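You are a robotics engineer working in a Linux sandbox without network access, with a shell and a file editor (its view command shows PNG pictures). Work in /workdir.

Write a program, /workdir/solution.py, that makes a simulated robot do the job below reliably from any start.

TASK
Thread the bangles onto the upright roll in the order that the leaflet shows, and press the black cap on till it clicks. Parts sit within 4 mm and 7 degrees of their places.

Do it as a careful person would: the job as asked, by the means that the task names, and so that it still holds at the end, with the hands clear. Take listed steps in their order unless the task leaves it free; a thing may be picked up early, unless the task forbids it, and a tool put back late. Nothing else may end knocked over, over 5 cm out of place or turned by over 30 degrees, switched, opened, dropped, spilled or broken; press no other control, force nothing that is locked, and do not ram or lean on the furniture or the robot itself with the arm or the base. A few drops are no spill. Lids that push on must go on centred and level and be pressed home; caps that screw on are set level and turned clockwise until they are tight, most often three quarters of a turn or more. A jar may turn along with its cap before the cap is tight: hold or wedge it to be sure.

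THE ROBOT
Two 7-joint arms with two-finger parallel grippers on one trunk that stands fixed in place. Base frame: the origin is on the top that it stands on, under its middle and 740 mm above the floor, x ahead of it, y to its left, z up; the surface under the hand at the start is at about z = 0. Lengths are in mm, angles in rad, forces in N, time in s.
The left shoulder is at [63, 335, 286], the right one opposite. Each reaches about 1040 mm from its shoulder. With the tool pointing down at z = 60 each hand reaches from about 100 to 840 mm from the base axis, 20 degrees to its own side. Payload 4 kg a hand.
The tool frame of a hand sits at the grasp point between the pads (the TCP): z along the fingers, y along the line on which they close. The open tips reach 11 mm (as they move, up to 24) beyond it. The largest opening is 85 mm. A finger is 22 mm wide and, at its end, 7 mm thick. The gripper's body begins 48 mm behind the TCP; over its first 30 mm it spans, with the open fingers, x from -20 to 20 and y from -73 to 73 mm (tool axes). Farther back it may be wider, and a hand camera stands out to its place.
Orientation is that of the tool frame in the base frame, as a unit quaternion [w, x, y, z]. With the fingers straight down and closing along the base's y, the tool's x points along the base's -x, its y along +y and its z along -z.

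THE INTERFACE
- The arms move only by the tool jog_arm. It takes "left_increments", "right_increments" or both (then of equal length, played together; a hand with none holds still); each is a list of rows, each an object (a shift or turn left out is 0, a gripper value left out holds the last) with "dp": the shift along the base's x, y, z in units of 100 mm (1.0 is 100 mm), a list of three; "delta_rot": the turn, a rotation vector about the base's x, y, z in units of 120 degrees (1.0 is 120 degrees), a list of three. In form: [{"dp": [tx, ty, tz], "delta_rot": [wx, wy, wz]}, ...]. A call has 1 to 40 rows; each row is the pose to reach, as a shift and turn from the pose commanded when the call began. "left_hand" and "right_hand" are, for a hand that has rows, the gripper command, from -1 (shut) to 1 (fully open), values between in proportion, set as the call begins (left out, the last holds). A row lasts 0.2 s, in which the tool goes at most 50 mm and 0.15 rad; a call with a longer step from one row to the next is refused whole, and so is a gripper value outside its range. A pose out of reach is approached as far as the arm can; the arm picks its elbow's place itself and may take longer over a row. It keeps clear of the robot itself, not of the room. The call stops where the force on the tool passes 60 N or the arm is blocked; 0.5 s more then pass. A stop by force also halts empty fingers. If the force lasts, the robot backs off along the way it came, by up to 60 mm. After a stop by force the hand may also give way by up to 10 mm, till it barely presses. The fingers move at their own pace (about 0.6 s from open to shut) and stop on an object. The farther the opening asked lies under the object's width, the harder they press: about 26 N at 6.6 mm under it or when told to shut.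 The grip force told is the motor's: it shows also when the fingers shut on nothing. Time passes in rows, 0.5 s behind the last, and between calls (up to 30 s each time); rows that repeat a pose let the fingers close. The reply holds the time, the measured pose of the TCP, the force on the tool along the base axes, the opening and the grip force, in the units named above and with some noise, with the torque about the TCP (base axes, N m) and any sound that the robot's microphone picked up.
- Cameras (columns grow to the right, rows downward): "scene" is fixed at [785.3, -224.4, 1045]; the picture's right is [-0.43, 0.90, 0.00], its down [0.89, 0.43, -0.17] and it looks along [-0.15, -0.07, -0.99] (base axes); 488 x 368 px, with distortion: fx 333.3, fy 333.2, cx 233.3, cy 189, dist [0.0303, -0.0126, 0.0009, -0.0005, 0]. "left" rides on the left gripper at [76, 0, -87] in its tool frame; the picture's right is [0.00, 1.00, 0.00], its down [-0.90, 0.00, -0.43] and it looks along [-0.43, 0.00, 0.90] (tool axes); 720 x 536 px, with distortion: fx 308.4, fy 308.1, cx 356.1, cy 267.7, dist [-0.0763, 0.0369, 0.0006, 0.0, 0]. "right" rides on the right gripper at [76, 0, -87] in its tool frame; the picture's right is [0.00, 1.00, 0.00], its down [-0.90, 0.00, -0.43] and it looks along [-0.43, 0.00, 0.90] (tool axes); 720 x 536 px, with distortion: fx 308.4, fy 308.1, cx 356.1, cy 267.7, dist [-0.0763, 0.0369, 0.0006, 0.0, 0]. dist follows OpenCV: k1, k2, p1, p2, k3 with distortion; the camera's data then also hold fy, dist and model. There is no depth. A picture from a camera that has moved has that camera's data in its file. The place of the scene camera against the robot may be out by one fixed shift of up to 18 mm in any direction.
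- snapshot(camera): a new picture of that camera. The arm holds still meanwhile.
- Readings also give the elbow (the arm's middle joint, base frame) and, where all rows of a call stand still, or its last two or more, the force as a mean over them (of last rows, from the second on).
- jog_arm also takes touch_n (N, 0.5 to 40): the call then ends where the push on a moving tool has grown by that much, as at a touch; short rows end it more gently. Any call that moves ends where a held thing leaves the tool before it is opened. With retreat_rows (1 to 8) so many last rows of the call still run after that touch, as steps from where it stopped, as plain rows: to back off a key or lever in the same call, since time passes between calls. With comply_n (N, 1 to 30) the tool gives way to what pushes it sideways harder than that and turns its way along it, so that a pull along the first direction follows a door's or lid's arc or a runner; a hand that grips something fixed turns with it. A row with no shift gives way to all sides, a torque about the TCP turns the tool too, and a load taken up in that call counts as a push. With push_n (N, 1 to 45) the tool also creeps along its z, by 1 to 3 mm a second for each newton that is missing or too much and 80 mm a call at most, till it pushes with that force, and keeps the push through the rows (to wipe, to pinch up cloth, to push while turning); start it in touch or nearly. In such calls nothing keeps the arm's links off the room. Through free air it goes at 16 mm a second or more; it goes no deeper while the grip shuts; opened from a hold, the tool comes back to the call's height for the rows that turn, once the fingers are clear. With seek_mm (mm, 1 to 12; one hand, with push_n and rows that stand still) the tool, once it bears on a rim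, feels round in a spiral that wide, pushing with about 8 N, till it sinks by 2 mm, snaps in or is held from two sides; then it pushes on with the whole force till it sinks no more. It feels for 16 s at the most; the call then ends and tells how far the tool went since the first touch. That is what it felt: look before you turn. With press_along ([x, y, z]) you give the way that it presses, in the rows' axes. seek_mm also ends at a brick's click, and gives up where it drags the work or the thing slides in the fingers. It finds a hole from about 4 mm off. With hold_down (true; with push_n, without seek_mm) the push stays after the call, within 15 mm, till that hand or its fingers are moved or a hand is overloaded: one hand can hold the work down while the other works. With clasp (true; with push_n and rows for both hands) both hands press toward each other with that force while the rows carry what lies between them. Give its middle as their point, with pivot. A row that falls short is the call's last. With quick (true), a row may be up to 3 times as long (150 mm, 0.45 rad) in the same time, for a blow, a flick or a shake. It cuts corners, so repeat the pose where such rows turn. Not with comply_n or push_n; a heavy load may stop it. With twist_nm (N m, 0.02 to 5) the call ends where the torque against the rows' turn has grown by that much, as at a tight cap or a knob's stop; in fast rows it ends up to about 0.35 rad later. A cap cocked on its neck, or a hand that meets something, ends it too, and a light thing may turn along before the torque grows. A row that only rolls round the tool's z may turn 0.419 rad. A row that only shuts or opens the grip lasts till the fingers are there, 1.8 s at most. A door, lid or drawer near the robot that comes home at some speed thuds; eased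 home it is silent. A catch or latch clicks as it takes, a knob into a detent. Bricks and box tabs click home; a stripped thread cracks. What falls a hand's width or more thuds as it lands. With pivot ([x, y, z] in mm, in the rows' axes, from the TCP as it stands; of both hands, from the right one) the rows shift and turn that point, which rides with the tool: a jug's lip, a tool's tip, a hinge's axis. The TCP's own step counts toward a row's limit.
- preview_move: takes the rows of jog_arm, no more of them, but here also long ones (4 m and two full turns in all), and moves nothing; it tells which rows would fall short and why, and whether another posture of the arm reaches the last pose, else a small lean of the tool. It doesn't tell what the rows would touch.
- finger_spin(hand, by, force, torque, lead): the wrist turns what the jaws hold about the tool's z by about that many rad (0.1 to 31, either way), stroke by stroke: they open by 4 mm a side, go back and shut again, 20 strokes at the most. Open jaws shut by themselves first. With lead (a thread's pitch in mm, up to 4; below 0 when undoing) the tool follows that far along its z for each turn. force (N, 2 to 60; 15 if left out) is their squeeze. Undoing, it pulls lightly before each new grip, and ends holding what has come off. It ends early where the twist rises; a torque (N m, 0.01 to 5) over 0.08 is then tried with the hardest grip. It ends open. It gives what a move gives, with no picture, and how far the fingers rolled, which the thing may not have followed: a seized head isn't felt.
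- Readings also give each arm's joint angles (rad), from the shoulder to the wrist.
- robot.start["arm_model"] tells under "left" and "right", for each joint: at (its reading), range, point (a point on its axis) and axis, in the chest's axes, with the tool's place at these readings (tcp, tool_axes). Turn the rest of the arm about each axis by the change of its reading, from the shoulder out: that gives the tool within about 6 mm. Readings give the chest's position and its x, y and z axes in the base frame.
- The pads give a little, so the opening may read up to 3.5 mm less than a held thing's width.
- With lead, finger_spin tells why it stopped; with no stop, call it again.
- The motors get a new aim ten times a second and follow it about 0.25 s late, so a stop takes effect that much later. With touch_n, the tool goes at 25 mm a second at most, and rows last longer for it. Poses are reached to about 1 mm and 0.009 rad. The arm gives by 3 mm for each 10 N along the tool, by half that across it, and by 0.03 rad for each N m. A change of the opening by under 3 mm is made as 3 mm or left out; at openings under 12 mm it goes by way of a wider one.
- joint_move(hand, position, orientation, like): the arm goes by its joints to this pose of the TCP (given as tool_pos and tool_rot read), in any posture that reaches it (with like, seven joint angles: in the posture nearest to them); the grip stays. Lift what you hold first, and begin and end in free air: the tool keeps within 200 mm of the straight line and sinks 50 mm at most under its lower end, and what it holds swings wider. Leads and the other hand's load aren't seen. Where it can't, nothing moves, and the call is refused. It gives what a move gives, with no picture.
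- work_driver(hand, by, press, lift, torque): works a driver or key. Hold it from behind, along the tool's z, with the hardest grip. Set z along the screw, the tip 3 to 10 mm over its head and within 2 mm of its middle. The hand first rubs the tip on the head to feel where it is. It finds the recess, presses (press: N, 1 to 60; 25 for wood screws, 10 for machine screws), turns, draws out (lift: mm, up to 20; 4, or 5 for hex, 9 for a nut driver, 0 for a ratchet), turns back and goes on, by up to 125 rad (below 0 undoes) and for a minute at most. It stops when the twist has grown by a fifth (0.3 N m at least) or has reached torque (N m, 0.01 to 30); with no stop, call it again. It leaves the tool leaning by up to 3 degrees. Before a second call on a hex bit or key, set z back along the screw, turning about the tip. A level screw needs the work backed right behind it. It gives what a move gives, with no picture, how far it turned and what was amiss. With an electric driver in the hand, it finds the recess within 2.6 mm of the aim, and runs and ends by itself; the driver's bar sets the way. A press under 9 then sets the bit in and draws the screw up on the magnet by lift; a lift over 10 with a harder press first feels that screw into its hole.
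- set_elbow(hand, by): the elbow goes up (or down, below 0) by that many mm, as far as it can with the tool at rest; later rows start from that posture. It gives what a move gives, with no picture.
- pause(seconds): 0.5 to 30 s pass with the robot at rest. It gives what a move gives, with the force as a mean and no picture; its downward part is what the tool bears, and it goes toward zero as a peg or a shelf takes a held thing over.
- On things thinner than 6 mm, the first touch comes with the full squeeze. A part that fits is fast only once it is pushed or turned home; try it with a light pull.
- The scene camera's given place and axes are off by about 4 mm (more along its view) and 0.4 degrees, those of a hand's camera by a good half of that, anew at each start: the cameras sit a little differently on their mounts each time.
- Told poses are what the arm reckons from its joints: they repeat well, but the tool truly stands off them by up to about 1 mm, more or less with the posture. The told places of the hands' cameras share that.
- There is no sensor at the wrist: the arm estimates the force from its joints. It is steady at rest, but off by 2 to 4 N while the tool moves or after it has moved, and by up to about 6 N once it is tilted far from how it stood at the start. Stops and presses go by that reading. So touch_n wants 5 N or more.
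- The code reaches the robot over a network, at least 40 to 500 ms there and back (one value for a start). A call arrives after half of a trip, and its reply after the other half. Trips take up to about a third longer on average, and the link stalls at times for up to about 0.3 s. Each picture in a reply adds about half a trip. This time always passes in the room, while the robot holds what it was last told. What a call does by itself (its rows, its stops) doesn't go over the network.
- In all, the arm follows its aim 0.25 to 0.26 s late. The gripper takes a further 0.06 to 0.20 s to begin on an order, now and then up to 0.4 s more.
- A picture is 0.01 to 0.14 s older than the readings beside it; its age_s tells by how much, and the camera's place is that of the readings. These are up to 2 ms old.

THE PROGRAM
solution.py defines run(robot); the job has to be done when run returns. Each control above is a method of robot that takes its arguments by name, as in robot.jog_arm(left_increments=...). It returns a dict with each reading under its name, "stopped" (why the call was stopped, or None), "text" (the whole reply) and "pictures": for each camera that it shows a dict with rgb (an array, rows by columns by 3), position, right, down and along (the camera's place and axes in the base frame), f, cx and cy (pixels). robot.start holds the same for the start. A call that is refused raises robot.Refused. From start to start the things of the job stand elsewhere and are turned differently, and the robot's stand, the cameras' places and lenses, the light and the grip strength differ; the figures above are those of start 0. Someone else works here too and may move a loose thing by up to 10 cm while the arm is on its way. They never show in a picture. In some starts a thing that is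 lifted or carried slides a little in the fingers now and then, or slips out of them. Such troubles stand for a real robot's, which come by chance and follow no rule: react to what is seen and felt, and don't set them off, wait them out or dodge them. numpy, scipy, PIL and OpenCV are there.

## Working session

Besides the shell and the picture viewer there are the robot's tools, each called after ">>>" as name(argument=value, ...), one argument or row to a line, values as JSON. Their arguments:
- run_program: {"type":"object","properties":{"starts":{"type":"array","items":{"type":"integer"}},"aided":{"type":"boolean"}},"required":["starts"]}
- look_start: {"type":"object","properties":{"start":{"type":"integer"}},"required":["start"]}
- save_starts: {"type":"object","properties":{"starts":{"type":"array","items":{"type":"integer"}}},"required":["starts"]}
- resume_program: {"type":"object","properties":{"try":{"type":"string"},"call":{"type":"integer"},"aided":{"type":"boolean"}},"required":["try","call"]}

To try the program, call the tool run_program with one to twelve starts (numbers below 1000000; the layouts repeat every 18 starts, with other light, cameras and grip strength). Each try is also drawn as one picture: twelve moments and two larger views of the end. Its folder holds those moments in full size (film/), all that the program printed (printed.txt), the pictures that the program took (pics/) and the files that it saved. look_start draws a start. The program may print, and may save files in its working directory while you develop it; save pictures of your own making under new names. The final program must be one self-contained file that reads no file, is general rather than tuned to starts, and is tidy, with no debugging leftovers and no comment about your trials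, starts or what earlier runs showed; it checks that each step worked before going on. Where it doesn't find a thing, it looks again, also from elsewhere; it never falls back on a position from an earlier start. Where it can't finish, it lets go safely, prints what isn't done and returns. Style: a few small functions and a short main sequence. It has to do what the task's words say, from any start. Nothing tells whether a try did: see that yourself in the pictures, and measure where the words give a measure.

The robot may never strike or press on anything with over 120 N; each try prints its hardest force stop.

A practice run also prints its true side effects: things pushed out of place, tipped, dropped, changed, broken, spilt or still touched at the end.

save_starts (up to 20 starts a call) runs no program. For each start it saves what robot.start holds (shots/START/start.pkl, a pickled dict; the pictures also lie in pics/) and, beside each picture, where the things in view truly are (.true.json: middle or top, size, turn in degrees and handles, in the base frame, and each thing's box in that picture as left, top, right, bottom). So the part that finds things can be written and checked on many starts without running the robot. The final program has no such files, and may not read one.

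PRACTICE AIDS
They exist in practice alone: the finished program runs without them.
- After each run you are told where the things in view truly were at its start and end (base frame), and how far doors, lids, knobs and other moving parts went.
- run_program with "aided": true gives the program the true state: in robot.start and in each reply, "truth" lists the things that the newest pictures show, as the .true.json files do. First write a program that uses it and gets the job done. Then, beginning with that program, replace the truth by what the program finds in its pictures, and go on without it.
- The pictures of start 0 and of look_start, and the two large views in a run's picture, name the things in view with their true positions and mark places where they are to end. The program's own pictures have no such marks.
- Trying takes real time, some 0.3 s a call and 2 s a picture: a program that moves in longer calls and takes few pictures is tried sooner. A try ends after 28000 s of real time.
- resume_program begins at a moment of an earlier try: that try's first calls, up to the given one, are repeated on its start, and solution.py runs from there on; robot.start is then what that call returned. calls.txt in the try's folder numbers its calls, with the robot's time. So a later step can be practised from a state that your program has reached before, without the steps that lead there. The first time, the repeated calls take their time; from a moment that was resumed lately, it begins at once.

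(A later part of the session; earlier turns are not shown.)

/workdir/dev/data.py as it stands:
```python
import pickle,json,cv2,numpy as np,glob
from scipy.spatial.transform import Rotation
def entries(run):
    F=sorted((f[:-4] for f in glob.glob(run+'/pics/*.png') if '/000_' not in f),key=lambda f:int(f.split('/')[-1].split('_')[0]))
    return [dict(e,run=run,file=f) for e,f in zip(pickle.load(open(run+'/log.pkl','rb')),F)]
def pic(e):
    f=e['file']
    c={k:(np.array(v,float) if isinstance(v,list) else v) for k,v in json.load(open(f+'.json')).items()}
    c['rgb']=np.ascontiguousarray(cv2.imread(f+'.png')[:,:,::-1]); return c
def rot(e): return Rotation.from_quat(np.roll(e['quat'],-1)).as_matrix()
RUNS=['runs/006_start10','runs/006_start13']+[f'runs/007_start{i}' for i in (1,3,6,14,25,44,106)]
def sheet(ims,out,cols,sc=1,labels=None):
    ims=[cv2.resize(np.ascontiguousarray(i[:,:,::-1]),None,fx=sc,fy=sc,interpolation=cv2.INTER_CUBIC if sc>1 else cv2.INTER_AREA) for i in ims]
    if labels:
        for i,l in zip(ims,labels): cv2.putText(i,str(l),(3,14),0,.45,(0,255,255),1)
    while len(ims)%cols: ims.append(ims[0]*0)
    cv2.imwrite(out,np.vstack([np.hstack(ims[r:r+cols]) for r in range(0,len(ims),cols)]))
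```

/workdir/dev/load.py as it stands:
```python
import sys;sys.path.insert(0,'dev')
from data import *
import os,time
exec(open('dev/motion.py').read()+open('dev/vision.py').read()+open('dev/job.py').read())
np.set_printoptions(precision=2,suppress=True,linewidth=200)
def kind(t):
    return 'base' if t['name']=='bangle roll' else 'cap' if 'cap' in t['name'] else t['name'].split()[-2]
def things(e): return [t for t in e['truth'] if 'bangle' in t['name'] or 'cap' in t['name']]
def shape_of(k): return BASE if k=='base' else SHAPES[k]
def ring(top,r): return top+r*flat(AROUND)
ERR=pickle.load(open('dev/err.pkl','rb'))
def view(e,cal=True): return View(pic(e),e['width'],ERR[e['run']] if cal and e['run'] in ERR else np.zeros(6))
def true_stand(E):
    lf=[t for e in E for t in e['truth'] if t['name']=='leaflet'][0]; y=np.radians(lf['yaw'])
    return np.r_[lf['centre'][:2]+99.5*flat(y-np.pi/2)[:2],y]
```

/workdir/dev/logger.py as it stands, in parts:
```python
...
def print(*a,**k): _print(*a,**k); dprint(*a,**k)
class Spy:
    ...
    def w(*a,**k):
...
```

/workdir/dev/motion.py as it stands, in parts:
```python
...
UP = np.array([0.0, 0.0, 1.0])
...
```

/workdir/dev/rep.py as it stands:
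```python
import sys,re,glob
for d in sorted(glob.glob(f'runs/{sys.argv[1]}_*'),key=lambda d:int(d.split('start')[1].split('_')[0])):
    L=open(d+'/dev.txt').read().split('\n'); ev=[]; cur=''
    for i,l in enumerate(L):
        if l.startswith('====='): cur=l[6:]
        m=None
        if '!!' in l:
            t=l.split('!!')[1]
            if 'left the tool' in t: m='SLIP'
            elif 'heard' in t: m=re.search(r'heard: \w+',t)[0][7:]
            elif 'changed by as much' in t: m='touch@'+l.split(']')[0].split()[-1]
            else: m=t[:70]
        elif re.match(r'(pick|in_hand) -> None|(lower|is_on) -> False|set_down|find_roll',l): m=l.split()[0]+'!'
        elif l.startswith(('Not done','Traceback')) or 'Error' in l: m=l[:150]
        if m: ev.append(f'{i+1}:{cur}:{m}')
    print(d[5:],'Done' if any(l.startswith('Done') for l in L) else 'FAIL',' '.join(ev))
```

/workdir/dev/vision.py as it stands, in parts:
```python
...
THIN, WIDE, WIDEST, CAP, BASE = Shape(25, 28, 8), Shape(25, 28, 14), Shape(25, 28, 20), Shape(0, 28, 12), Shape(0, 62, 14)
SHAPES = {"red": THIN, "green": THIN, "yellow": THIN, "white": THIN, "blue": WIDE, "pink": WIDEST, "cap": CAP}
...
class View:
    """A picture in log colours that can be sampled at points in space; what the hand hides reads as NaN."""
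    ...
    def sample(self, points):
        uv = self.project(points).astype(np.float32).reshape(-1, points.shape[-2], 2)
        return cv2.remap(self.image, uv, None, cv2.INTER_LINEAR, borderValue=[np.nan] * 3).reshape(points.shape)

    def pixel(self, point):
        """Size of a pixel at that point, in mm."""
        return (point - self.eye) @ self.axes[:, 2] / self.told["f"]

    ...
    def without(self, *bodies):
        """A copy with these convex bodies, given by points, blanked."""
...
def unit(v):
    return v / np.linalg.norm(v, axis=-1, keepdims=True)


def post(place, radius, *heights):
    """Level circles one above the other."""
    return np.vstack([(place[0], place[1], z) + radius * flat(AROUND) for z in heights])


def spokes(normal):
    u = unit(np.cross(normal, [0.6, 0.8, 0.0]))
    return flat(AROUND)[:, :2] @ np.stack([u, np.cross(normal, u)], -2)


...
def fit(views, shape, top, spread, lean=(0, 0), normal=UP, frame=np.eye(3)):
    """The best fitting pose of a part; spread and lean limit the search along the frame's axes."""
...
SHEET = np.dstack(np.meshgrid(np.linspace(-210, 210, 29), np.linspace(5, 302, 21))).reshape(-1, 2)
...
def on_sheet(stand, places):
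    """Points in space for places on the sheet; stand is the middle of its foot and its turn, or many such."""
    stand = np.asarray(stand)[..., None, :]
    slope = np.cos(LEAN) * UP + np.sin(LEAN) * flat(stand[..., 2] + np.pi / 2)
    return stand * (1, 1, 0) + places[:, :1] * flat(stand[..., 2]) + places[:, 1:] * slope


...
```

>>> run_program(
  starts=[2,4,5,7,8,9,11,12],
  aided=true,
)

```text
start 2: the program ran to its end; ended at 527 s after 269 calls; force stops 0; side effects: none; picture: runs/009_start2/film.png
truly, at the start (base frame, mm): bangle roll middle [611.0, -419.0, 81.0], turned 140.0 degrees; wide blue bangle middle [750.0, -335.0, 7.0], turned 8.0 degrees; red bangle middle [719.0, -245.0, 4.0], turned 52.0 degrees; green bangle middle [857.0, -400.0, 4.0], turned 66.0 degrees; yellow bangle middle [634.0, -173.0, 4.0], turned 95.0 degrees; white bangle middle [580.0, -276.0, 4.0], turned 40.0 degrees; red bangle middle [835.0, -591.0, 4.0], turned 147.0 degrees; wide pink bangle middle [497.0, -313.0, 10.0], turned -166.0 degrees; red bangle middle [628.0, -590.0, 4.0], turned 131.0 degrees; white bangle middle [453.0, -461.0, 4.0], turned 139.0 degrees; yellow bangle middle [525.0, -511.0, 4.0], turned 116.0 degrees; green bangle middle [440.0, -187.0, 4.0], turned -92.0 degrees; red bangle middle [369.0, -345.0, 4.0], turned -13.0 degrees; wide blue bangle middle [698.0, -636.0, 7.0], turned -153.0 degrees; black roll cap middle [745.0, -515.0, 7.0], turned -84.0 degrees; leaflet middle [337.0, -606.0, 133.0], turned 130.0 degrees
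truly, at the end (base frame, mm): bangle roll middle [611.0, -419.0, 81.0], turned 140.0 degrees; wide blue bangle middle [611.0, -418.0, 27.0], turned 4.0 degrees; red bangle middle [612.0, -419.0, 129.0], turned 36.0 degrees; green bangle middle [610.0, -419.0, 46.0], turned 64.0 degrees; yellow bangle middle [612.0, -419.0, 113.0], turned 71.0 degrees; white bangle middle [612.0, -419.0, 105.0], turned 25.0 degrees; red bangle middle [611.0, -420.0, 97.0], turned 157.0 degrees; wide pink bangle middle [610.0, -420.0, 83.0], turned 180.0 degrees; red bangle middle [610.0, -419.0, 38.0], turned 144.0 degrees; white bangle middle [610.0, -419.0, 62.0], turned 151.0 degrees; yellow bangle middle [610.0, -419.0, 54.0], turned 131.0 degrees; green bangle middle [611.0, -419.0, 121.0], turned -122.0 degrees; red bangle middle [612.0, -420.0, 69.0], turned -20.0 degrees; wide blue bangle middle [612.0, -419.0, 140.0], turned -136.0 degrees; black roll cap middle [611.0, -419.0, 158.0], turned -79.0 degrees; leaflet middle [337.0, -606.0, 133.0], turned 130.0 degrees
truly, parts that move: air knob turns from 0 (shut) to 90 (open) degrees: 0 at the start, 0 to 0 on the way, 0 at the end
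Done: the bangles are on in the leaflet's order, and the cap has clicked.

start 4: the program ran to its end; ended at 705 s after 285 calls; force stops 0; side effects: none; picture: runs/009_start4/film.png
truly, at the start (base frame, mm): bangle roll middle [620.0, -407.0, 81.0], turned 135.0 degrees; wide blue bangle middle [290.0, -240.0, 7.0], turned -142.0 degrees; red bangle middle [765.0, -382.0, 4.0], turned 127.0 degrees; green bangle middle [776.0, -667.0, 4.0], turned -27.0 degrees; yellow bangle middle [535.0, -258.0, 4.0], turned 21.0 degrees; white bangle middle [493.0, -360.0, 4.0], turned 24.0 degrees; red bangle middle [661.0, -538.0, 4.0], turned 156.0 degrees; wide pink bangle middle [552.0, -118.0, 10.0], turned -164.0 degrees; red bangle middle [655.0, -735.0, 4.0], turned -52.0 degrees; white bangle middle [327.0, -387.0, 4.0], turned 102.0 degrees; yellow bangle middle [764.0, -510.0, 4.0], turned 174.0 degrees; green bangle middle [385.0, -132.0, 4.0], turned -46.0 degrees; red bangle middle [478.0, -477.0, 4.0], turned 161.0 degrees; wide blue bangle middle [558.0, -612.0, 7.0], turned 5.0 degrees; black roll cap middle [711.0, -278.0, 7.0], turned -30.0 degrees; leaflet middle [414.0, -703.0, 133.0], turned 134.0 degrees
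truly, at the end (base frame, mm): bangle roll middle [620.0, -407.0, 81.0], turned 135.0 degrees; wide blue bangle middle [621.0, -407.0, 140.0], turned -174.0 degrees; red bangle middle [621.0, -406.0, 38.0], turned 120.0 degrees; green bangle middle [619.0, -406.0, 46.0], turned -12.0 degrees; yellow bangle middle [620.0, -406.0, 113.0], turned 4.0 degrees; white bangle middle [621.0, -406.0, 62.0], turned 8.0 degrees; red bangle middle [621.0, -407.0, 129.0], turned 166.0 degrees; wide pink bangle middle [620.0, -407.0, 83.0], turned 162.0 degrees; red bangle middle [621.0, -407.0, 97.0], turned -43.0 degrees; white bangle middle [620.0, -407.0, 105.0], turned 106.0 degrees; yellow bangle middle [619.0, -406.0, 54.0], turned -176.0 degrees; green bangle middle [621.0, -406.0, 121.0], turned -86.0 degrees; red bangle middle [619.0, -407.0, 69.0], turned 139.0 degrees; wide blue bangle middle [621.0, -407.0, 27.0], turned 26.0 degrees; black roll cap middle [620.0, -407.0, 158.0], turned -42.0 degrees; leaflet middle [414.0, -703.0, 133.0], turned 134.0 degrees
truly, parts that move: air knob turns from 0 (shut) to 90 (open) degrees: 0 at the start, 0 to 0 on the way, 0 at the end
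Done: the bangles are on in the leaflet's order, and the cap has clicked.

start 5: the program ran to its end; ended at 650 s after 274 calls; force stops 0; side effects: none; picture: runs/009_start5/film.png
truly, at the start (base frame, mm): bangle roll middle [603.0, -416.0, 81.0], turned 133.0 degrees; wide blue bangle middle [495.0, -213.0, 7.0], turned -155.0 degrees; red bangle middle [808.0, -454.0, 4.0], turned -76.0 degrees; green bangle middle [742.0, -360.0, 4.0], turned 94.0 degrees; yellow bangle middle [400.0, -435.0, 4.0], turned -44.0 degrees; white bangle middle [383.0, -348.0, 4.0], turned 139.0 degrees; red bangle middle [630.0, -641.0, 4.0], turned -58.0 degrees; wide pink bangle middle [578.0, -154.0, 10.0], turned 166.0 degrees; red bangle middle [555.0, -537.0, 4.0], turned -28.0 degrees; white bangle middle [311.0, -221.0, 4.0], turned 119.0 degrees; yellow bangle middle [855.0, -569.0, 4.0], turned -99.0 degrees; green bangle middle [458.0, -111.0, 4.0], turned 58.0 degrees; red bangle middle [513.0, -325.0, 4.0], turned 41.0 degrees; wide blue bangle middle [937.0, -456.0, 7.0], turned -100.0 degrees; black roll cap middle [732.0, -533.0, 7.0], turned -126.0 degrees; leaflet middle [351.0, -645.0, 133.0], turned 131.0 degrees
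truly, at the end (base frame, mm): bangle roll middle [603.0, -416.0, 81.0], turned 133.0 degrees; wide blue bangle middle [603.0, -415.0, 140.0], turned -178.0 degrees; red bangle middle [603.0, -416.0, 69.0], turned -76.0 degrees; green bangle middle [604.0, -416.0, 46.0], turned 91.0 degrees; yellow bangle middle [604.0, -416.0, 54.0], turned -40.0 degrees; white bangle middle [603.0, -417.0, 62.0], turned 135.0 degrees; red bangle middle [604.0, -416.0, 97.0], turned -40.0 degrees; wide pink bangle middle [603.0, -416.0, 83.0], turned 137.0 degrees; red bangle middle [604.0, -416.0, 38.0], turned -18.0 degrees; white bangle middle [603.0, -416.0, 105.0], turned 91.0 degrees; yellow bangle middle [603.0, -415.0, 113.0], turned -89.0 degrees; green bangle middle [603.0, -416.0, 121.0], turned 21.0 degrees; red bangle middle [604.0, -416.0, 129.0], turned 30.0 degrees; wide blue bangle middle [603.0, -417.0, 27.0], turned -118.0 degrees; black roll cap middle [603.0, -416.0, 158.0], turned -119.0 degrees; leaflet middle [351.0, -645.0, 133.0], turned 131.0 degrees
truly, parts that move: air knob turns from 0 (shut) to 90 (open) degrees: 0 at the start, 0 to 0 on the way, 0 at the end
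Done: the bangles are on in the leaflet's order, and the cap has clicked.

start 7: the program ran to its end; ended at 528 s after 273 calls; force stops 0; side effects: none; picture: runs/009_start7/film.png
truly, at the start (base frame, mm): bangle roll middle [587.0, -412.0, 81.0], turned 134.0 degrees; wide blue bangle middle [497.0, -305.0, 7.0], turned 2.0 degrees; red bangle middle [829.0, -438.0, 4.0], turned -33.0 degrees; green bangle middle [923.0, -489.0, 4.0], turned 14.0 degrees; yellow bangle middle [589.0, -135.0, 4.0], turned -149.0 degrees; white bangle middle [472.0, -161.0, 4.0], turned -132.0 degrees; red bangle middle [708.0, -314.0, 4.0], turned -117.0 degrees; wide pink bangle middle [613.0, -272.0, 10.0], turned 30.0 degrees; red bangle middle [654.0, -657.0, 4.0], turned 177.0 degrees; white bangle middle [437.0, -369.0, 4.0], turned -141.0 degrees; yellow bangle middle [708.0, -484.0, 4.0], turned 120.0 degrees; green bangle middle [373.0, -316.0, 4.0], turned 147.0 degrees; red bangle middle [472.0, -482.0, 4.0], turned -128.0 degrees; wide blue bangle middle [577.0, -601.0, 7.0], turned -139.0 degrees; black roll cap middle [815.0, -573.0, 7.0], turned -19.0 degrees; leaflet middle [408.0, -646.0, 133.0], turned 133.0 degrees
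truly, at the end (base frame, mm): bangle roll middle [588.0, -412.0, 81.0], turned 134.0 degrees; wide blue bangle middle [587.0, -412.0, 140.0], turned -11.0 degrees; red bangle middle [588.0, -412.0, 38.0], turned -34.0 degrees; green bangle middle [589.0, -412.0, 46.0], turned 19.0 degrees; yellow bangle middle [588.0, -411.0, 113.0], turned -178.0 degrees; white bangle middle [587.0, -413.0, 105.0], turned -164.0 degrees; red bangle middle [588.0, -412.0, 97.0], turned -128.0 degrees; wide pink bangle middle [587.0, -413.0, 83.0], turned 15.0 degrees; red bangle middle [588.0, -412.0, 129.0], turned -163.0 degrees; white bangle middle [586.0, -412.0, 62.0], turned -144.0 degrees; yellow bangle middle [589.0, -413.0, 54.0], turned 123.0 degrees; green bangle middle [588.0, -412.0, 121.0], turned 137.0 degrees; red bangle middle [587.0, -413.0, 69.0], turned -115.0 degrees; wide blue bangle middle [587.0, -412.0, 27.0], turned -119.0 degrees; black roll cap middle [588.0, -412.0, 158.0], turned -12.0 degrees; leaflet middle [408.0, -646.0, 133.0], turned 133.0 degrees
truly, parts that move: air knob turns from 0 (shut) to 90 (open) degrees: 0 at the start, 0 to 0 on the way, 0 at the end
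Done: the bangles are on in the leaflet's order, and the cap has clicked.

start 8: the program ran to its end; ended at 564 s after 271 calls; force stops 0; side effects: none; picture: runs/009_start8/film.png
truly, at the start (base frame, mm): bangle roll middle [597.0, -422.0, 81.0], turned 135.0 degrees; wide blue bangle middle [342.0, -219.0, 7.0], turned -22.0 degrees; red bangle middle [521.0, -509.0, 4.0], turned 66.0 degrees; green bangle middle [783.0, -357.0, 4.0], turned 154.0 degrees; yellow bangle middle [529.0, -272.0, 4.0], turned -13.0 degrees; white bangle middle [649.0, -290.0, 4.0], turned -174.0 degrees; red bangle middle [897.0, -517.0, 4.0], turned 59.0 degrees; wide pink bangle middle [309.0, -356.0, 10.0], turned 61.0 degrees; red bangle middle [710.0, -639.0, 4.0], turned 126.0 degrees; white bangle middle [406.0, -491.0, 4.0], turned -34.0 degrees; yellow bangle middle [557.0, -599.0, 4.0], turned 71.0 degrees; green bangle middle [561.0, -133.0, 4.0], turned 109.0 degrees; red bangle middle [402.0, -287.0, 4.0], turned 150.0 degrees; wide blue bangle middle [684.0, -523.0, 7.0], turned -3.0 degrees; black roll cap middle [813.0, -559.0, 7.0], turned -37.0 degrees; leaflet middle [403.0, -707.0, 133.0], turned 133.0 degrees
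truly, at the end (base frame, mm): bangle roll middle [597.0, -422.0, 81.0], turned 135.0 degrees; wide blue bangle middle [597.0, -421.0, 27.0], turned -57.0 degrees; red bangle middle [596.0, -421.0, 38.0], turned 57.0 degrees; green bangle middle [596.0, -421.0, 46.0], turned 147.0 degrees; yellow bangle middle [597.0, -422.0, 113.0], turned -30.0 degrees; white bangle middle [597.0, -421.0, 62.0], turned 173.0 degrees; red bangle middle [596.0, -422.0, 97.0], turned 62.0 degrees; wide pink bangle middle [596.0, -421.0, 83.0], turned 57.0 degrees; red bangle middle [598.0, -422.0, 129.0], turned 141.0 degrees; white bangle middle [597.0, -422.0, 105.0], turned -40.0 degrees; yellow bangle middle [598.0, -422.0, 54.0], turned 94.0 degrees; green bangle middle [598.0, -422.0, 121.0], turned 77.0 degrees; red bangle middle [596.0, -421.0, 69.0], turned 136.0 degrees; wide blue bangle middle [597.0, -422.0, 140.0], turned 4.0 degrees; black roll cap middle [597.0, -422.0, 158.0], turned -31.0 degrees; leaflet middle [403.0, -707.0, 133.0], turned 133.0 degrees
truly, parts that move: air knob turns from 0 (shut) to 90 (open) degrees: 0 at the start, 0 to 0 on the way, 0 at the end
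Done: the bangles are on in the leaflet's order, and the cap has clicked.

start 9: the program ran to its end; ended at 524 s after 270 calls; force stops 0; side effects: none; picture: runs/009_start9/film.png
truly, at the start (base frame, mm): bangle roll middle [597.0, -421.0, 81.0], turned 135.0 degrees; wide blue bangle middle [485.0, -217.0, 7.0], turned -4.0 degrees; red bangle middle [817.0, -360.0, 4.0], turned 105.0 degrees; green bangle middle [899.0, -450.0, 4.0], turned -9.0 degrees; yellow bangle middle [531.0, -307.0, 4.0], turned 130.0 degrees; white bangle middle [477.0, -377.0, 4.0], turned 24.0 degrees; red bangle middle [721.0, -317.0, 4.0], turned -4.0 degrees; wide pink bangle middle [332.0, -242.0, 10.0], turned -97.0 degrees; red bangle middle [620.0, -719.0, 4.0], turned -38.0 degrees; white bangle middle [384.0, -338.0, 4.0], turned 75.0 degrees; yellow bangle middle [514.0, -517.0, 4.0], turned -139.0 degrees; green bangle middle [604.0, -230.0, 4.0], turned 148.0 degrees; red bangle middle [411.0, -431.0, 4.0], turned -137.0 degrees; wide blue bangle middle [750.0, -464.0, 7.0], turned 26.0 degrees; black roll cap middle [657.0, -608.0, 7.0], turned -26.0 degrees; leaflet middle [334.0, -567.0, 133.0], turned 134.0 degrees
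truly, at the end (base frame, mm): bangle roll middle [597.0, -421.0, 81.0], turned 135.0 degrees; wide blue bangle middle [598.0, -421.0, 140.0], turned -28.0 degrees; red bangle middle [597.0, -421.0, 38.0], turned 94.0 degrees; green bangle middle [596.0, -421.0, 46.0], turned -11.0 degrees; yellow bangle middle [597.0, -421.0, 113.0], turned 117.0 degrees; white bangle middle [598.0, -421.0, 62.0], turned 4.0 degrees; red bangle middle [598.0, -422.0, 97.0], turned -16.0 degrees; wide pink bangle middle [598.0, -421.0, 83.0], turned -126.0 degrees; white bangle middle [597.0, -421.0, 105.0], turned 67.0 degrees; green bangle middle [598.0, -422.0, 121.0], turned 128.0 degrees; red bangle middle [597.0, -420.0, 69.0], turned -134.0 degrees; wide blue bangle middle [597.0, -421.0, 27.0], turned 22.0 degrees; black roll cap middle [597.0, -421.0, 158.0], turned -10.0 degrees; leaflet middle [334.0, -567.0, 133.0], turned 134.0 degrees
truly, parts that move: air knob turns from 0 (shut) to 90 (open) degrees: 0 at the start, 0 to 0 on the way, 0 at the end
Done: the bangles are on in the leaflet's order, and the cap has clicked.

start 11: the program ran to its end; ended at 703 s after 335 calls; force stops 0; side effects: none; picture: runs/009_start11/film.png
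truly, at the start (base frame, mm): bangle roll middle [587.0, -427.0, 81.0], turned 134.0 degrees; wide blue bangle middle [745.0, -447.0, 7.0], turned 148.0 degrees; red bangle middle [807.0, -388.0, 4.0], turned 38.0 degrees; green bangle middle [897.0, -439.0, 4.0], turned 22.0 degrees; yellow bangle middle [416.0, -112.0, 4.0], turned -126.0 degrees; white bangle middle [558.0, -265.0, 4.0], turned -34.0 degrees; red bangle middle [440.0, -339.0, 4.0], turned -173.0 degrees; wide pink bangle middle [474.0, -496.0, 10.0], turned 142.0 degrees; red bangle middle [591.0, -601.0, 4.0], turned -100.0 degrees; white bangle middle [511.0, -158.0, 4.0], turned -51.0 degrees; yellow bangle middle [719.0, -638.0, 4.0], turned -24.0 degrees; green bangle middle [667.0, -295.0, 4.0], turned 5.0 degrees; red bangle middle [293.0, -316.0, 4.0], turned -50.0 degrees; wide blue bangle middle [691.0, -503.0, 7.0], turned 41.0 degrees; black roll cap middle [821.0, -531.0, 7.0], turned -54.0 degrees; leaflet middle [384.0, -662.0, 133.0], turned 141.0 degrees
truly, at the end (base frame, mm): bangle roll middle [587.0, -427.0, 81.0], turned 134.0 degrees; wide blue bangle middle [588.0, -426.0, 140.0], turned 147.0 degrees; red bangle middle [587.0, -426.0, 97.0], turned 32.0 degrees; green bangle middle [587.0, -426.0, 121.0], turned 21.0 degrees; yellow bangle middle [586.0, -426.0, 113.0], turned -168.0 degrees; white bangle middle [587.0, -426.0, 105.0], turned 3.0 degrees; red bangle middle [588.0, -427.0, 69.0], turned -179.0 degrees; wide pink bangle middle [587.0, -427.0, 83.0], turned 157.0 degrees; red bangle middle [588.0, -427.0, 38.0], turned -87.0 degrees; white bangle middle [588.0, -427.0, 62.0], turned -141.0 degrees; yellow bangle middle [588.0, -427.0, 54.0], turned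 -20.0 degrees; green bangle middle [588.0, -427.0, 46.0], turned -7.0 degrees; red bangle middle [588.0, -426.0, 129.0], turned -65.0 degrees; wide blue bangle middle [587.0, -426.0, 27.0], turned 37.0 degrees; black roll cap middle [587.0, -427.0, 158.0], turned -47.0 degrees; leaflet middle [384.0, -662.0, 133.0], turned 141.0 degrees
truly, parts that move: air knob turns from 0 (shut) to 90 (open) degrees: 0 at the start, 0 to 0 on the way, 0 at the end
Done: the bangles are on in the leaflet's order, and the cap has clicked.

start 12: the program ran to its end; ended at 589 s after 272 calls; force stops 0; side effects: none; picture: runs/009_start12/film.png
truly, at the start (base frame, mm): bangle roll middle [604.0, -416.0, 81.0], turned 60.0 degrees; wide blue bangle middle [559.0, -259.0, 7.0], turned -45.0 degrees; red bangle middle [777.0, -338.0, 4.0], turned 98.0 degrees; green bangle middle [715.0, -541.0, 4.0], turned 173.0 degrees; yellow bangle middle [646.0, -211.0, 4.0], turned -20.0 degrees; white bangle middle [704.0, -287.0, 4.0], turned -39.0 degrees; red bangle middle [857.0, -437.0, 4.0], turned 120.0 degrees; wide pink bangle middle [437.0, -473.0, 10.0], turned -13.0 degrees; red bangle middle [757.0, -456.0, 4.0], turned 49.0 degrees; white bangle middle [349.0, -307.0, 4.0], turned 71.0 degrees; yellow bangle middle [787.0, -609.0, 4.0], turned -97.0 degrees; green bangle middle [538.0, -139.0, 4.0], turned 57.0 degrees; red bangle middle [496.0, -349.0, 4.0], turned 44.0 degrees; wide blue bangle middle [641.0, -637.0, 7.0], turned 25.0 degrees; black roll cap middle [525.0, -519.0, 7.0], turned 153.0 degrees; leaflet middle [339.0, -599.0, 133.0], turned 135.0 degrees
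truly, at the end (base frame, mm): bangle roll middle [604.0, -417.0, 81.0], turned 60.0 degrees; wide blue bangle middle [604.0, -416.0, 140.0], turned -64.0 degrees; red bangle middle [605.0, -417.0, 69.0], turned 93.0 degrees; green bangle middle [603.0, -416.0, 46.0], turned 176.0 degrees; yellow bangle middle [605.0, -417.0, 113.0], turned -42.0 degrees; white bangle middle [603.0, -416.0, 62.0], turned -50.0 degrees; red bangle middle [604.0, -417.0, 38.0], turned 115.0 degrees; wide pink bangle middle [605.0, -416.0, 83.0], turned 2.0 degrees; red bangle middle [604.0, -416.0, 97.0], turned 50.0 degrees; white bangle middle [605.0, -416.0, 105.0], turned 57.0 degrees; yellow bangle middle [603.0, -415.0, 54.0], turned -89.0 degrees; green bangle middle [604.0, -415.0, 121.0], turned 26.0 degrees; red bangle middle [604.0, -417.0, 129.0], turned 26.0 degrees; wide blue bangle middle [603.0, -416.0, 27.0], turned 52.0 degrees; black roll cap middle [604.0, -417.0, 158.0], turned 166.0 degrees; leaflet middle [339.0, -599.0, 133.0], turned 135.0 degrees
truly, parts that move: air knob turns from 0 (shut) to 90 (open) degrees: 0 at the start, 0 to 0 on the way, 0 at the end
Done: the bangles are on in the leaflet's order, and the cap has clicked.
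```

```bash
cd /workdir; python3 dev/rep.py 009
```

```text
009_start2 Done 56:blue:touch@120. 527:cap:touch@190.8 531:cap:snap
009_start4 Done 62:blue:touch@119.9 89:red:pick! 530:cap:touch@174. 546:cap:touch@190.3 553:cap:snap
009_start5 Done 58:blue:find_roll! 99:red:touch@120.1 204:white:touch@119.9 274:pink:touch@120.3 519:cap:touch@174.4 535:cap:touch@190.9 540:cap:snap
009_start7 Done 128:green:find_roll! 535:cap:touch@190.5 539:cap:snap
009_start8 Done 60:blue:thud 511:cap:touch@179.6 527:cap:touch@190.8 533:cap:snap
009_start9 Done 196:white:touch@119.7 266:pink:touch@119.4 511:cap:touch@174. 527:cap:touch@190.6 532:cap:snap
009_start11 Done 159:yellow:pick! 202:white:pick! 215:white:pick! 228:white:pick! 241:white:pick! 254:white:pick! 267:white:pick! 280:white:pick! 293:white:pick! 645:cap:touch@190.5 649:cap:snap
009_start12 Done 527:cap:touch@190.6 534:cap:snap
```

```bash
cd /workdir; sed -n '146,160p;186,230p;282,310p' runs/009_start11/dev.txt | grep -v note_roll | cut -c1-330; echo; sed -n '76,90p' runs/009_start4/dev.txt | cut -c1-250; echo; sed -n '46,75p' runs/009_start5/dev.txt | cut -c1-150;  echo; sed -n '118,140p' runs/009_start7/dev.txt | cut -c1-150
```

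```text
===== yellow
find -> yellow[ 719. -639.]m6.7 
  #77 jog_a t173.4 [ 683.1 -622.6  215.1] F [2.1 1.6 0.4] w 68.8
  #78 PIC 27 close_in pick put_on
note -> [green[ 897. -440.]m6.7 red[ 807. -388.]m5.7 blue[ 745. -447.]m23.1 yellow[ 718. -639.]m6.6 pink[ 472. -496.]m20.0 cap[ 821. -532.]m54.0] 
  #79 jog_a t175.5 [ 681.9 -622.1  215. ] F [1.1 1.7 0. ] w 68.8
  #80 jog_a t182.9 [ 718.5 -639.2   62.1] F [1.6 0.4 1.2] w 68.8
  #81 PIC 28 close_in pick put_on
note -> [yellow[ 664. -599.]m2.6 cap[ 822. -533.]m63.0] 
  #82 jog_a t184.9 [ 718.6 -639.2   62.2] F [1.5 0.5 1.2] w 68.8
  #83 jog_a t186.8 [ 682.3 -622.8  216.2] F [ 1.1  0.4 -0.5] w 68.8
pick -> None 
find -> yellow[ 664. -599.]m2.6 
  #99 jog_a t220.1 [ 629.4 -489.6  214.3] F [ 0.6  0.5 -0.3] w 69.5
  #100 PIC 33 slanting_look is_on put_on
note -> [red[ 807. -389.]m7.3 blue[ 744. -448.]m27.4 pink[ 473. -497.]m24.9 red[ 440. -339.]m5.6] 
stack_top -> 57.5 
is_on -> True 
put_on -> None 
===== white
find -> white[ 444. -342.]m1.2 
  #101 jog_a t225.1 [ 444.  -342.   214.8] F [1.1 0.1 0. ] w 69.5
  #102 PIC 34 close_in pick put_on
note -> [red[ 440. -340.]m5.1 red[ 292. -317.]m1.3 pink[ 473. -497.]m26.9 blue[ 557. -269.]m1.1 white[ 511. -158.]m0.2] 
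  #103 jog_a t227.7 [ 444.3 -341.7  214.7] F [ 1.5  0.2 -1.1] w 69.5
  #104 jog_a t228.7 [ 444.2 -341.5  234.9] F [ 2.  -0.1 -1.2] w 69.5
pick -> None 
find -> white[ 511. -158.]m0.2 
  #105 jog_a t232.0 [ 511.5 -158.3  215. ] F [ 1.1 -0.4  0.7] w 69.5
  #106 PIC 35 close_in pick put_on
note -> [yellow[ 417. -113.]m2.1 white[ 511. -158.]m0.0 red[ 292. -317.]m3.1 blue[ 559. -264.]m1.1] 
  #107 jog_a t233.9 [ 510.4 -158.   214.9] F [ 0.6 -0.6  1.6] w 69.5
  #108 jog_a t240.9 [ 511.2 -159.1   61.4] F [1.5 1.1 1. ] w 69.5
  #109 PIC 36 close_in pick put_on
note -> [blue[ 514. -156.]m0.1 blue[ 559. -262.]m0.8] 
  #110 jog_a t243.1 [ 511.3 -159.    61.6] F [1.5 1.1 1.1] w 69.5
  #111 jog_a t244.9 [ 510.8 -158.8  215.5] F [ 2.   0.8 -0.4] w 69.5
pick -> None 
find -> blue[ 514. -156.]m0.1 
  #112 jog_a t247.4 [ 514.6 -155.9  214.3] F [0.9 1.4 0.4] w 69.5
  #113 PIC 37 close_in pick put_on
note -> [red[ 440. -340.]m6.8 blue[ 512. -159.]m0.2 yellow[ 416. -113.]m3.4 blue[ 558. -265.]m0.8 pink[ 473. -497.]m29.3] 
  #114 jog_a t249.4 [ 512.5 -158.9  215. ] F [ 2.1  1.3 -0.2] w 69.5
  #115 jog_a t256.4 [ 511.7 -159.    61.7] F [0.1 0.5 0.8] w 69.5
  #116 PIC 38 close_in pick put_on
note -> [blue[ 516. -161.]m0.1 blue[ 558. -263.]m0.5 yellow[ 416. -113.]m6.2] 
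  #117 jog_a t258.5 [ 511.8 -159.    61.9] F [0.1 0.5 0.8] w 69.5
  #118 jog_a t260.4 [ 511.5 -159.4  215.3] F [ 0.8 -0.4 -0.5] w 69.5
pick -> None 
find -> blue[ 516. -161.]m0.1 
  #119 jog_a t263.7 [ 515.2 -160.1  214.5] F [0.4 0.6 1.1] w 69.5
  #147 jog_a t329.1 [ 559.2 -268.1  214.9] F [1.5 0.3 0.3] w 69.5
  #148 PIC 47 close_in pick put_on
note -> [red[ 807. -389.]m9.6 blue[ 745. -447.]m5.6 yellow[ 417. -112.]m14.5 red[ 440. -339.]m14.9 blue[ 514. -159.]m0.2 blue[ 559. -266.]m0.4] 
  #149 jog_a t331.6 [ 559.5 -265.4  215. ] F [ 1.2 -0.8 -0.5] w 69.5
  #150 jog_a t338.6 [ 558.7 -265.8   61.3] F [ 0.6 -0.1  0.2] w 69.5
  #151 PIC 48 close_in pick put_on
note -> [blue[ 560. -263.]m0.5 white[ 512. -158.]m0.1] 
  #152 jog_a t340.7 [ 558.8 -265.7   61.4] F [ 0.6 -0.1  0.2] w 69.5
  #153 jog_a t342.6 [ 558.8 -265.5  215.2] F [1.7 0.6 0.7] w 69.5
pick -> None 
find -> white[ 512. -158.]m0.1 
  #154 jog_a t345.3 [ 512.4 -157.9  214.9] F [ 1.5  0.1 -0.3] w 69.5
  #155 PIC 49 close_in pick put_on
note -> [white[ 511. -158.]m0.0 yellow[ 417. -112.]m14.8 red[ 440. -339.]m16.3 blue[ 558. -262.]m0.5] 
  #156 jog_a t347.2 [ 511.4 -157.6  214.6] F [ 1.1 -0.3  0.6] w 69.5
  #157 jog_a t354.3 [ 511.7 -158.7   61.9] F [1.4 0.  0.4] w 69.5
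  #158 PIC 50 close_in pick put_on
note -> [yellow[ 417. -112.]m17.7 white[ 512. -158.]m0.1] 
lie_of -> Fit([ 511.8 -157.5    8. ] n[  0.   0. 100.] s0.33) err [0.8 0.5] z 4.0 tilt 0
  #159 jog_a t356.1 [ 512.2 -157.7   61.8] F [1.8 0.6 0. ] w 69.5
  #160 jog_a t358.6 [ 511.2 -157.8   21.2] F [1.4 0.7 1.3] w 69.5
  #161 jog_a t360.3 [ 511.2 -157.7   21.5] F [1.7 0.8 1.8] w 56.0
pick -> Fit([ 0.2  0.6 13.5] n[   0.    0. -100.] s0.33) 
  #162 jog_a t365.2 [ 586.8 -427.1  212.4] F [-0.3  0.5  0.5] w 56.0
  #163 PIC 51 thread put_on run

===== red
find -> red[ 478. -477.]m4.9 
  #43 jog_a t118.4 [ 478.2 -476.7  215.4] F [0.2 1.2 0. ] w 69.1
  #44 PIC 17 close_in pick put_on
note_roll -> True roll [ 619.8 -408.1] err [-0.2 -1.1]
note -> [yellow[ 535. -260.]m3.2 red[ 478. -478.]m5.1 white[ 493. -361.]m0.1 white[ 327. -388.]m0.4] 
  #45 jog_a t121.0 [ 477.5 -479.   215.4] F [-0.6  1.4  0.7] w 69.1
  #46 jog_a t128.4 [ 478.3 -477.4   61. ] F [-0.1 -0.7  0.3] w 69.1
  #47 PIC 18 close_in pick put_on
note_roll -> True roll [ 619. -410.] err [-1. -3.]
note -> [red[ 445. -538.]m2.0] 
  #48 jog_a t131.3 [ 478.4 -477.4   61.2] F [-0.2 -0.6  0.4] w 69.1
  #49 jog_a t133.4 [ 478.  -477.3  215.1] F [-0.2  0.8  1.5] w 69.1
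pick -> None 
find -> red[ 764. -383.]m4.6 

lie_of -> Fit([ 936.7 -457.    14. ] n[  0.   0. 100.] s0.39) err [-0.3 -1. ] z 7.0 tilt 0
  #25 jog_a t76.8 [ 932.6 -456.2   64.1] F [-3.1  2.3  0.2] w 69.1
  #26 jog_a t79.5 [ 933.  -457.1   24.6] F [-3.2  2.6  0.4] w 69.1
  #27 jog_a t81.6 [ 932.9 -457.2   24.6] F [-3.3  2.5  0.6] w 56.2
pick -> Fit([-2.6 -0.7 11. ] n[ 54.1   0.3 -84.1] s0.39) 
  #28 jog_a t86.0 [ 600.4 -412.9  215.7] F [-1.5  3.5  0.1] w 55.4
  #29 PIC 11 thread put_on run
in_hand -> Fit([-3.1  0.2 10.7] n[ 56.6   0.3 -82.4] s0.49) true mid [-6.5 -0.4 16.8] tilt 0 err [-0.5  0.6 -0.3]
note_roll -> False roll [ 604.3 -412.8] err [1.3 3.2]
  #30 jog_a t89.7 [ 600.2 -413.2  289.6] F [-0.7  2.   0.2] w 55.4
  #31 PIC 12 seek find_roll thread
note_roll -> True roll [ 602.5 -415.6] err [-0.5  0.4]
find_roll -> None 
  #32 jog_a t93.3 [ 598.9 -415.3  216.2] F [-3.4  1.7 -0.7] w 55.4
  #33 PIC 13 thread put_on run
in_hand -> Fit([-2.9  0.2 10.8] n[ 56.6   0.9 -82.4] s0.48) true mid [-6.3 -0.8 16.5] tilt 2 err [-0.5  0.9  0.1]
note_roll -> False roll [ 602.5 -415.6] err [-0.5  0.4]
  #34 jog_a t96.0 [ 599.4 -413.3  193.2] F [-3.6  2.4  0.7] w 55.4
  #35 jog_a t99.4 [ 599.9 -414.1  136.5] F [-2.4  2.8  2.3] w 55.4
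  #36 PIC 14 lower thread put_on
note_roll -> False roll [ 602.5 -415.6] err [-0.5  0.4]
lower -> True 
  #37 jog_a t101.7 [ 600.  -414.   136.8] F [-2.5  2.8  2.5] w 69.5
  #38 jog_a t103.5 [ 599.2 -413.5  214.9] F [-3.6  2.9 -2.3] w 69.5
  #39 jog_a t107.5 [ 647.5 -476.7  214.7] F [-1.3  1.5 -1.2] w 69.5
  #40 PIC 15 slanting_look is_on put_on
note_roll -> True roll [ 602.4 -415.5] err [-0.6  0.5]
note -> [red[ 808. -453.]m3.2 green[ 742. -358.]m2.2 red[ 554. -537.]m3.4 yellow[ 399. -434.]m6.2] 
note_roll -> True roll [ 602.4 -415.5] err [-0.6  0.5]
stack_top -> 34.0 

  #60 jog_a t136.7 [ 918.3 -489.    23.9] F [-1.  -0.4  1.6] w 69.7
  #61 jog_a t137.8 [ 918.3 -489.1   24. ] F [-0.9 -0.5  1.8] w 55.9
pick -> Fit([-5.3 -0.2 15.7] n[ 54.5  -0.3 -83.9] s0.45) 
  #62 jog_a t142.1 [ 582.9 -411.9  214.6] F [-0.5  0.2  0.5] w 55.9
  #63 PIC 21 thread put_on run
in_hand -> Fit([-4.5  0.5 16.3] n[ 58.9  -2.2 -80.8] s0.49) true mid [-7.1  0.4 18.8] tilt 0 err [0.2 0.2 0.7]
note_roll -> False roll [ 587.3 -412.5] err [ 0.3 -0.5]
  #64 jog_a t144.9 [ 583.1 -411.5  290.5] F [ 0.4 -0.9 -0.9] w 55.9
  #65 PIC 22 seek find_roll thread
note_roll -> True roll [ 586.9 -412.7] err [-0.1 -0.7]
find_roll -> None 
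  #66 jog_a t147.7 [ 581.8 -410.2  214.5] F [-1.1 -2.9  2.2] w 55.9
  #67 PIC 23 thread put_on run
in_hand -> Fit([-5.5  0.3 15.8] n[ 54.5  -3.4 -83.8] s0.47) true mid [-7.1 -0.5 19. ] tilt 3 err [-0.6  0.9  0.2]
note_roll -> False roll [ 586.9 -412.7] err [-0.1 -0.7]
  #68 jog_a t149.6 [ 583.5 -412.6  193.6] F [-1.2 -0.6  0.2] w 55.9
  #69 jog_a t152.7 [ 581.8 -411.5  135.4] F [-1.6  1.9  1.9] w 55.9
  #70 PIC 24 lower thread put_on
note_roll -> False roll [ 586.9 -412.7] err [-0.1 -0.7]
lower -> True 
  #71 jog_a t154.1 [ 581.8 -411.5  135.5] F [-1.7  1.9  2. ] w 69.7
  #72 jog_a t155.4 [ 582.1 -411.5  214.9] F [-1.2  0.5  0.9] w 69.7
  #73 jog_a t159.3 [ 631.8 -472.6  215.2] F [-1.4  1.5  1.7] w 69.7
```

```bash
cd /workdir; python3 - <<'E'
exec(open('dev/load.py').read())
E=entries('runs/009_start11'); F=entries('runs/009_start5'); G=entries('runs/009_start7')
sheet([pic(e)['rgb'][100:480,130:590] for e in (E[34],E[35],E[47],F[10],F[13],G[23])],'v/a.png',3,1.1)
E
```

```text
(no output)
```

View /workdir/v/a.png

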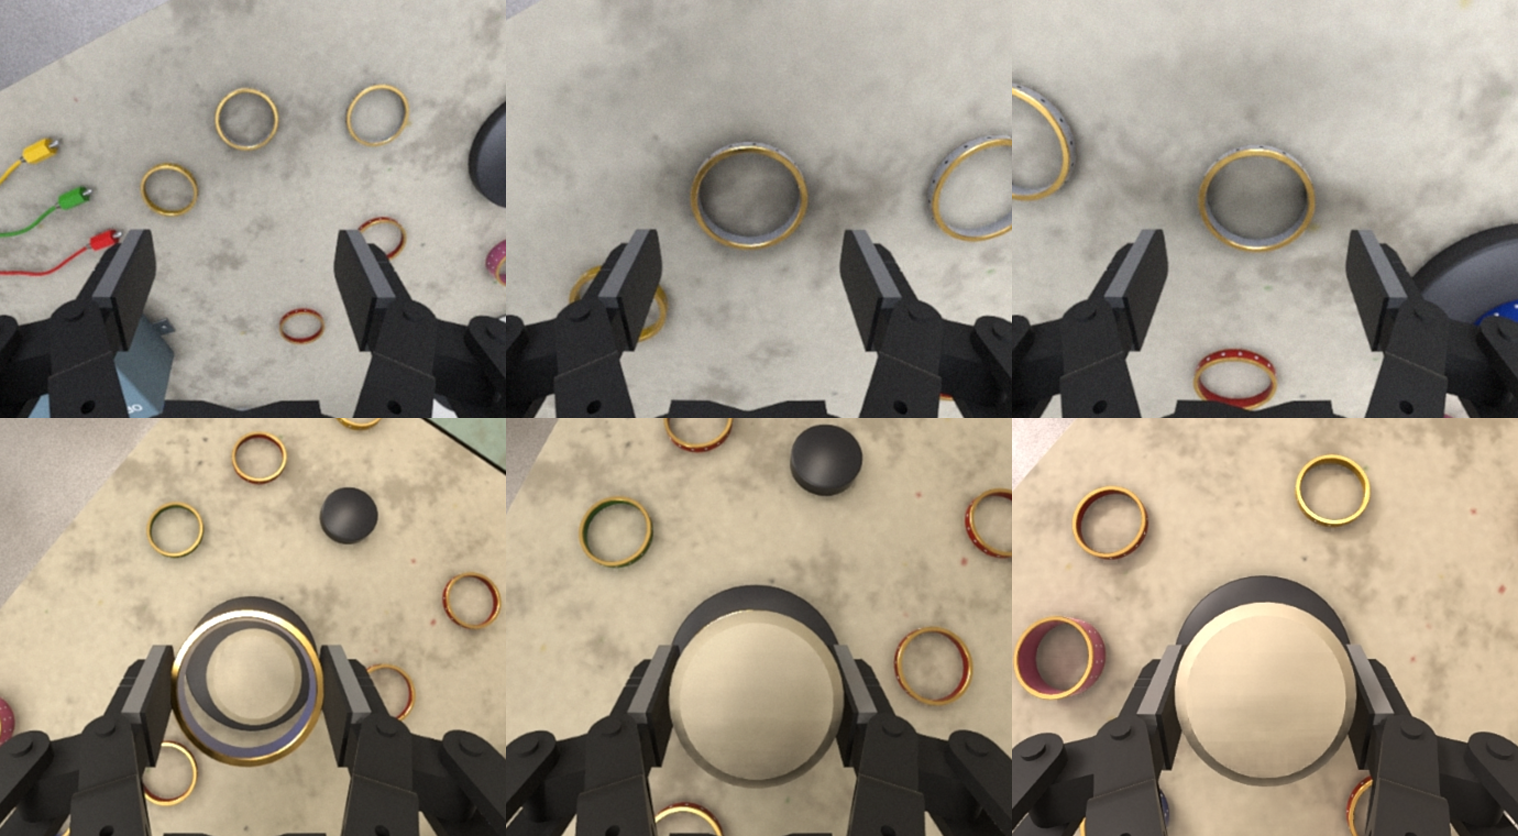

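```bash
cd /workdir; cat > dev/t_col.py <<'E'
exec(open('dev/load.py').read())
import glob
D=[]
for run in (sorted(glob.glob('runs/009_*'))+['runs/008_start0']+RUNS)[int(sys.argv[1])::2]:
    E=entries(run); lf=on_sheet(true_stand(E),SHEET); err=E[-1].get('error'); err=ERR[run] if err is None else err
    for i,e in enumerate(E):
        tag=e['tag'].split()[0]
        if tag=='close_in': tag='low' if e['pos'][2]<120 else 'high'
        if tag not in('survey','low') and not (tag in('high','stack','slanting_look') and i%3==0): continue
        T=things(e); v=View(pic(e),e['width'],err).without(lf,*[post(t['centre'],31,20,170) for t in T if kind(t)=='base'])
        for t in T:
            k=kind(t)
            if k in('base','cap') or t['centre'][2]>12: continue
            s=SHAPES[k]; top=np.r_[t['centre'][:2],s.height]
            if np.isfinite(v.sample(ring(top,31))[:,0]).mean()<.7 or unit(v.eye-top)[2]<.6: continue
            top=fit([v],s,top,(1,1,0)).top; out=spokes(UP); H=[]
            for sh in (THIN,WIDE,WIDEST):
                f=fit([v],sh,v.eye+(top-v.eye)*(v.eye[2]-sh.height)/(v.eye[2]-top[2]),(1,1,0))
                edge=f.top+np.where((v.eye-f.top)@out.T>28,28,25)[:,None]*out
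                H.append(dict(score=f.score,seen=v.sample(edge-.55*sh.height*UP),wide=abs(np.sum(unit(v.eye-edge)*out,-1))*sh.height/v.pixel(f.top)))
            D.append(dict(run=run,i=i,tag=tag,target=tag=='low' and np.linalg.norm((top-e['pos'])[:2])<25,k=k,id=tuple(t['centre']),H=H,table=np.nanmedian(v.sample(ring(top*[1,1,0],40)),0),whole=np.nanmedian(v.image[::8,::8],(0,1))))
pickle.dump(D,open(f'/tmp/col{sys.argv[1]}.pkl','wb')); print(len(D))
E
export OMP_NUM_THREADS=1; python3 dev/t_col.py 0 & python3 dev/t_col.py 1; wait
cat > /tmp/c1.py <<'E'
import pickle,numpy as np
import matplotlib; matplotlib.use('Agg'); import matplotlib.pyplot as plt
np.set_printoptions(precision=2,suppress=True,linewidth=200)
D=pickle.load(open('/tmp/col0.pkl','rb'))+pickle.load(open('/tmp/col1.pkl','rb'))
ch=lambda c:c[...,[0,2]]-c[...,[1]]
K=['red','green','yellow','white','blue','pink']; SH=[0,0,0,0,1,2]; C=['r','g','y','gray','b','m']
fig,ax=plt.subplots(2,3,figsize=(16,10)); ax=ax.ravel()
for d in D:
    if not d['target']: continue
    k=K.index(d['k']); h=d['H'][SH[k]]; w=[i for i in np.argsort(-h['wide']) if np.isfinite(h['seen'][i,0])][:10]; c=np.median(h['seen'][w],0)
    ax[0].plot(*ch(c),'.',c=C[k]); ax[1].plot(*ch(c-d['table']),'.',c=C[k]); ax[2].plot(ch(c-d['table'])[1],(c-d['table']).mean(),'.',c=C[k])
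    s=np.array([x['score'] for x in d['H']]); ax[3].plot(s[1]/s[0],s[2]/s[0],'.',c=C[k]); ax[4].plot(*ch(d['table']),'.',c='k'); ax[5].plot(h['wide'][w[-1]],s[SH[k]],'.',c=C[k])
for a,t in zip(ax,['tint','tint-table','B/G vs lum','shape ratios','table','width vs score']): a.set_title(t); a.grid()
plt.tight_layout(); plt.savefig('v/a.png',dpi=80)
E
python3 /tmp/c1.py
```

```text
779
819Traceback (most recent call last):
  File "/tmp/c1.py", line 2, in <module>
    import matplotlib; matplotlib.use('Agg'); import matplotlib.pyplot as plt
    ^^^^^^^^^^^^^^^^^
ModuleNotFoundError: No module named 'matplotlib'
```

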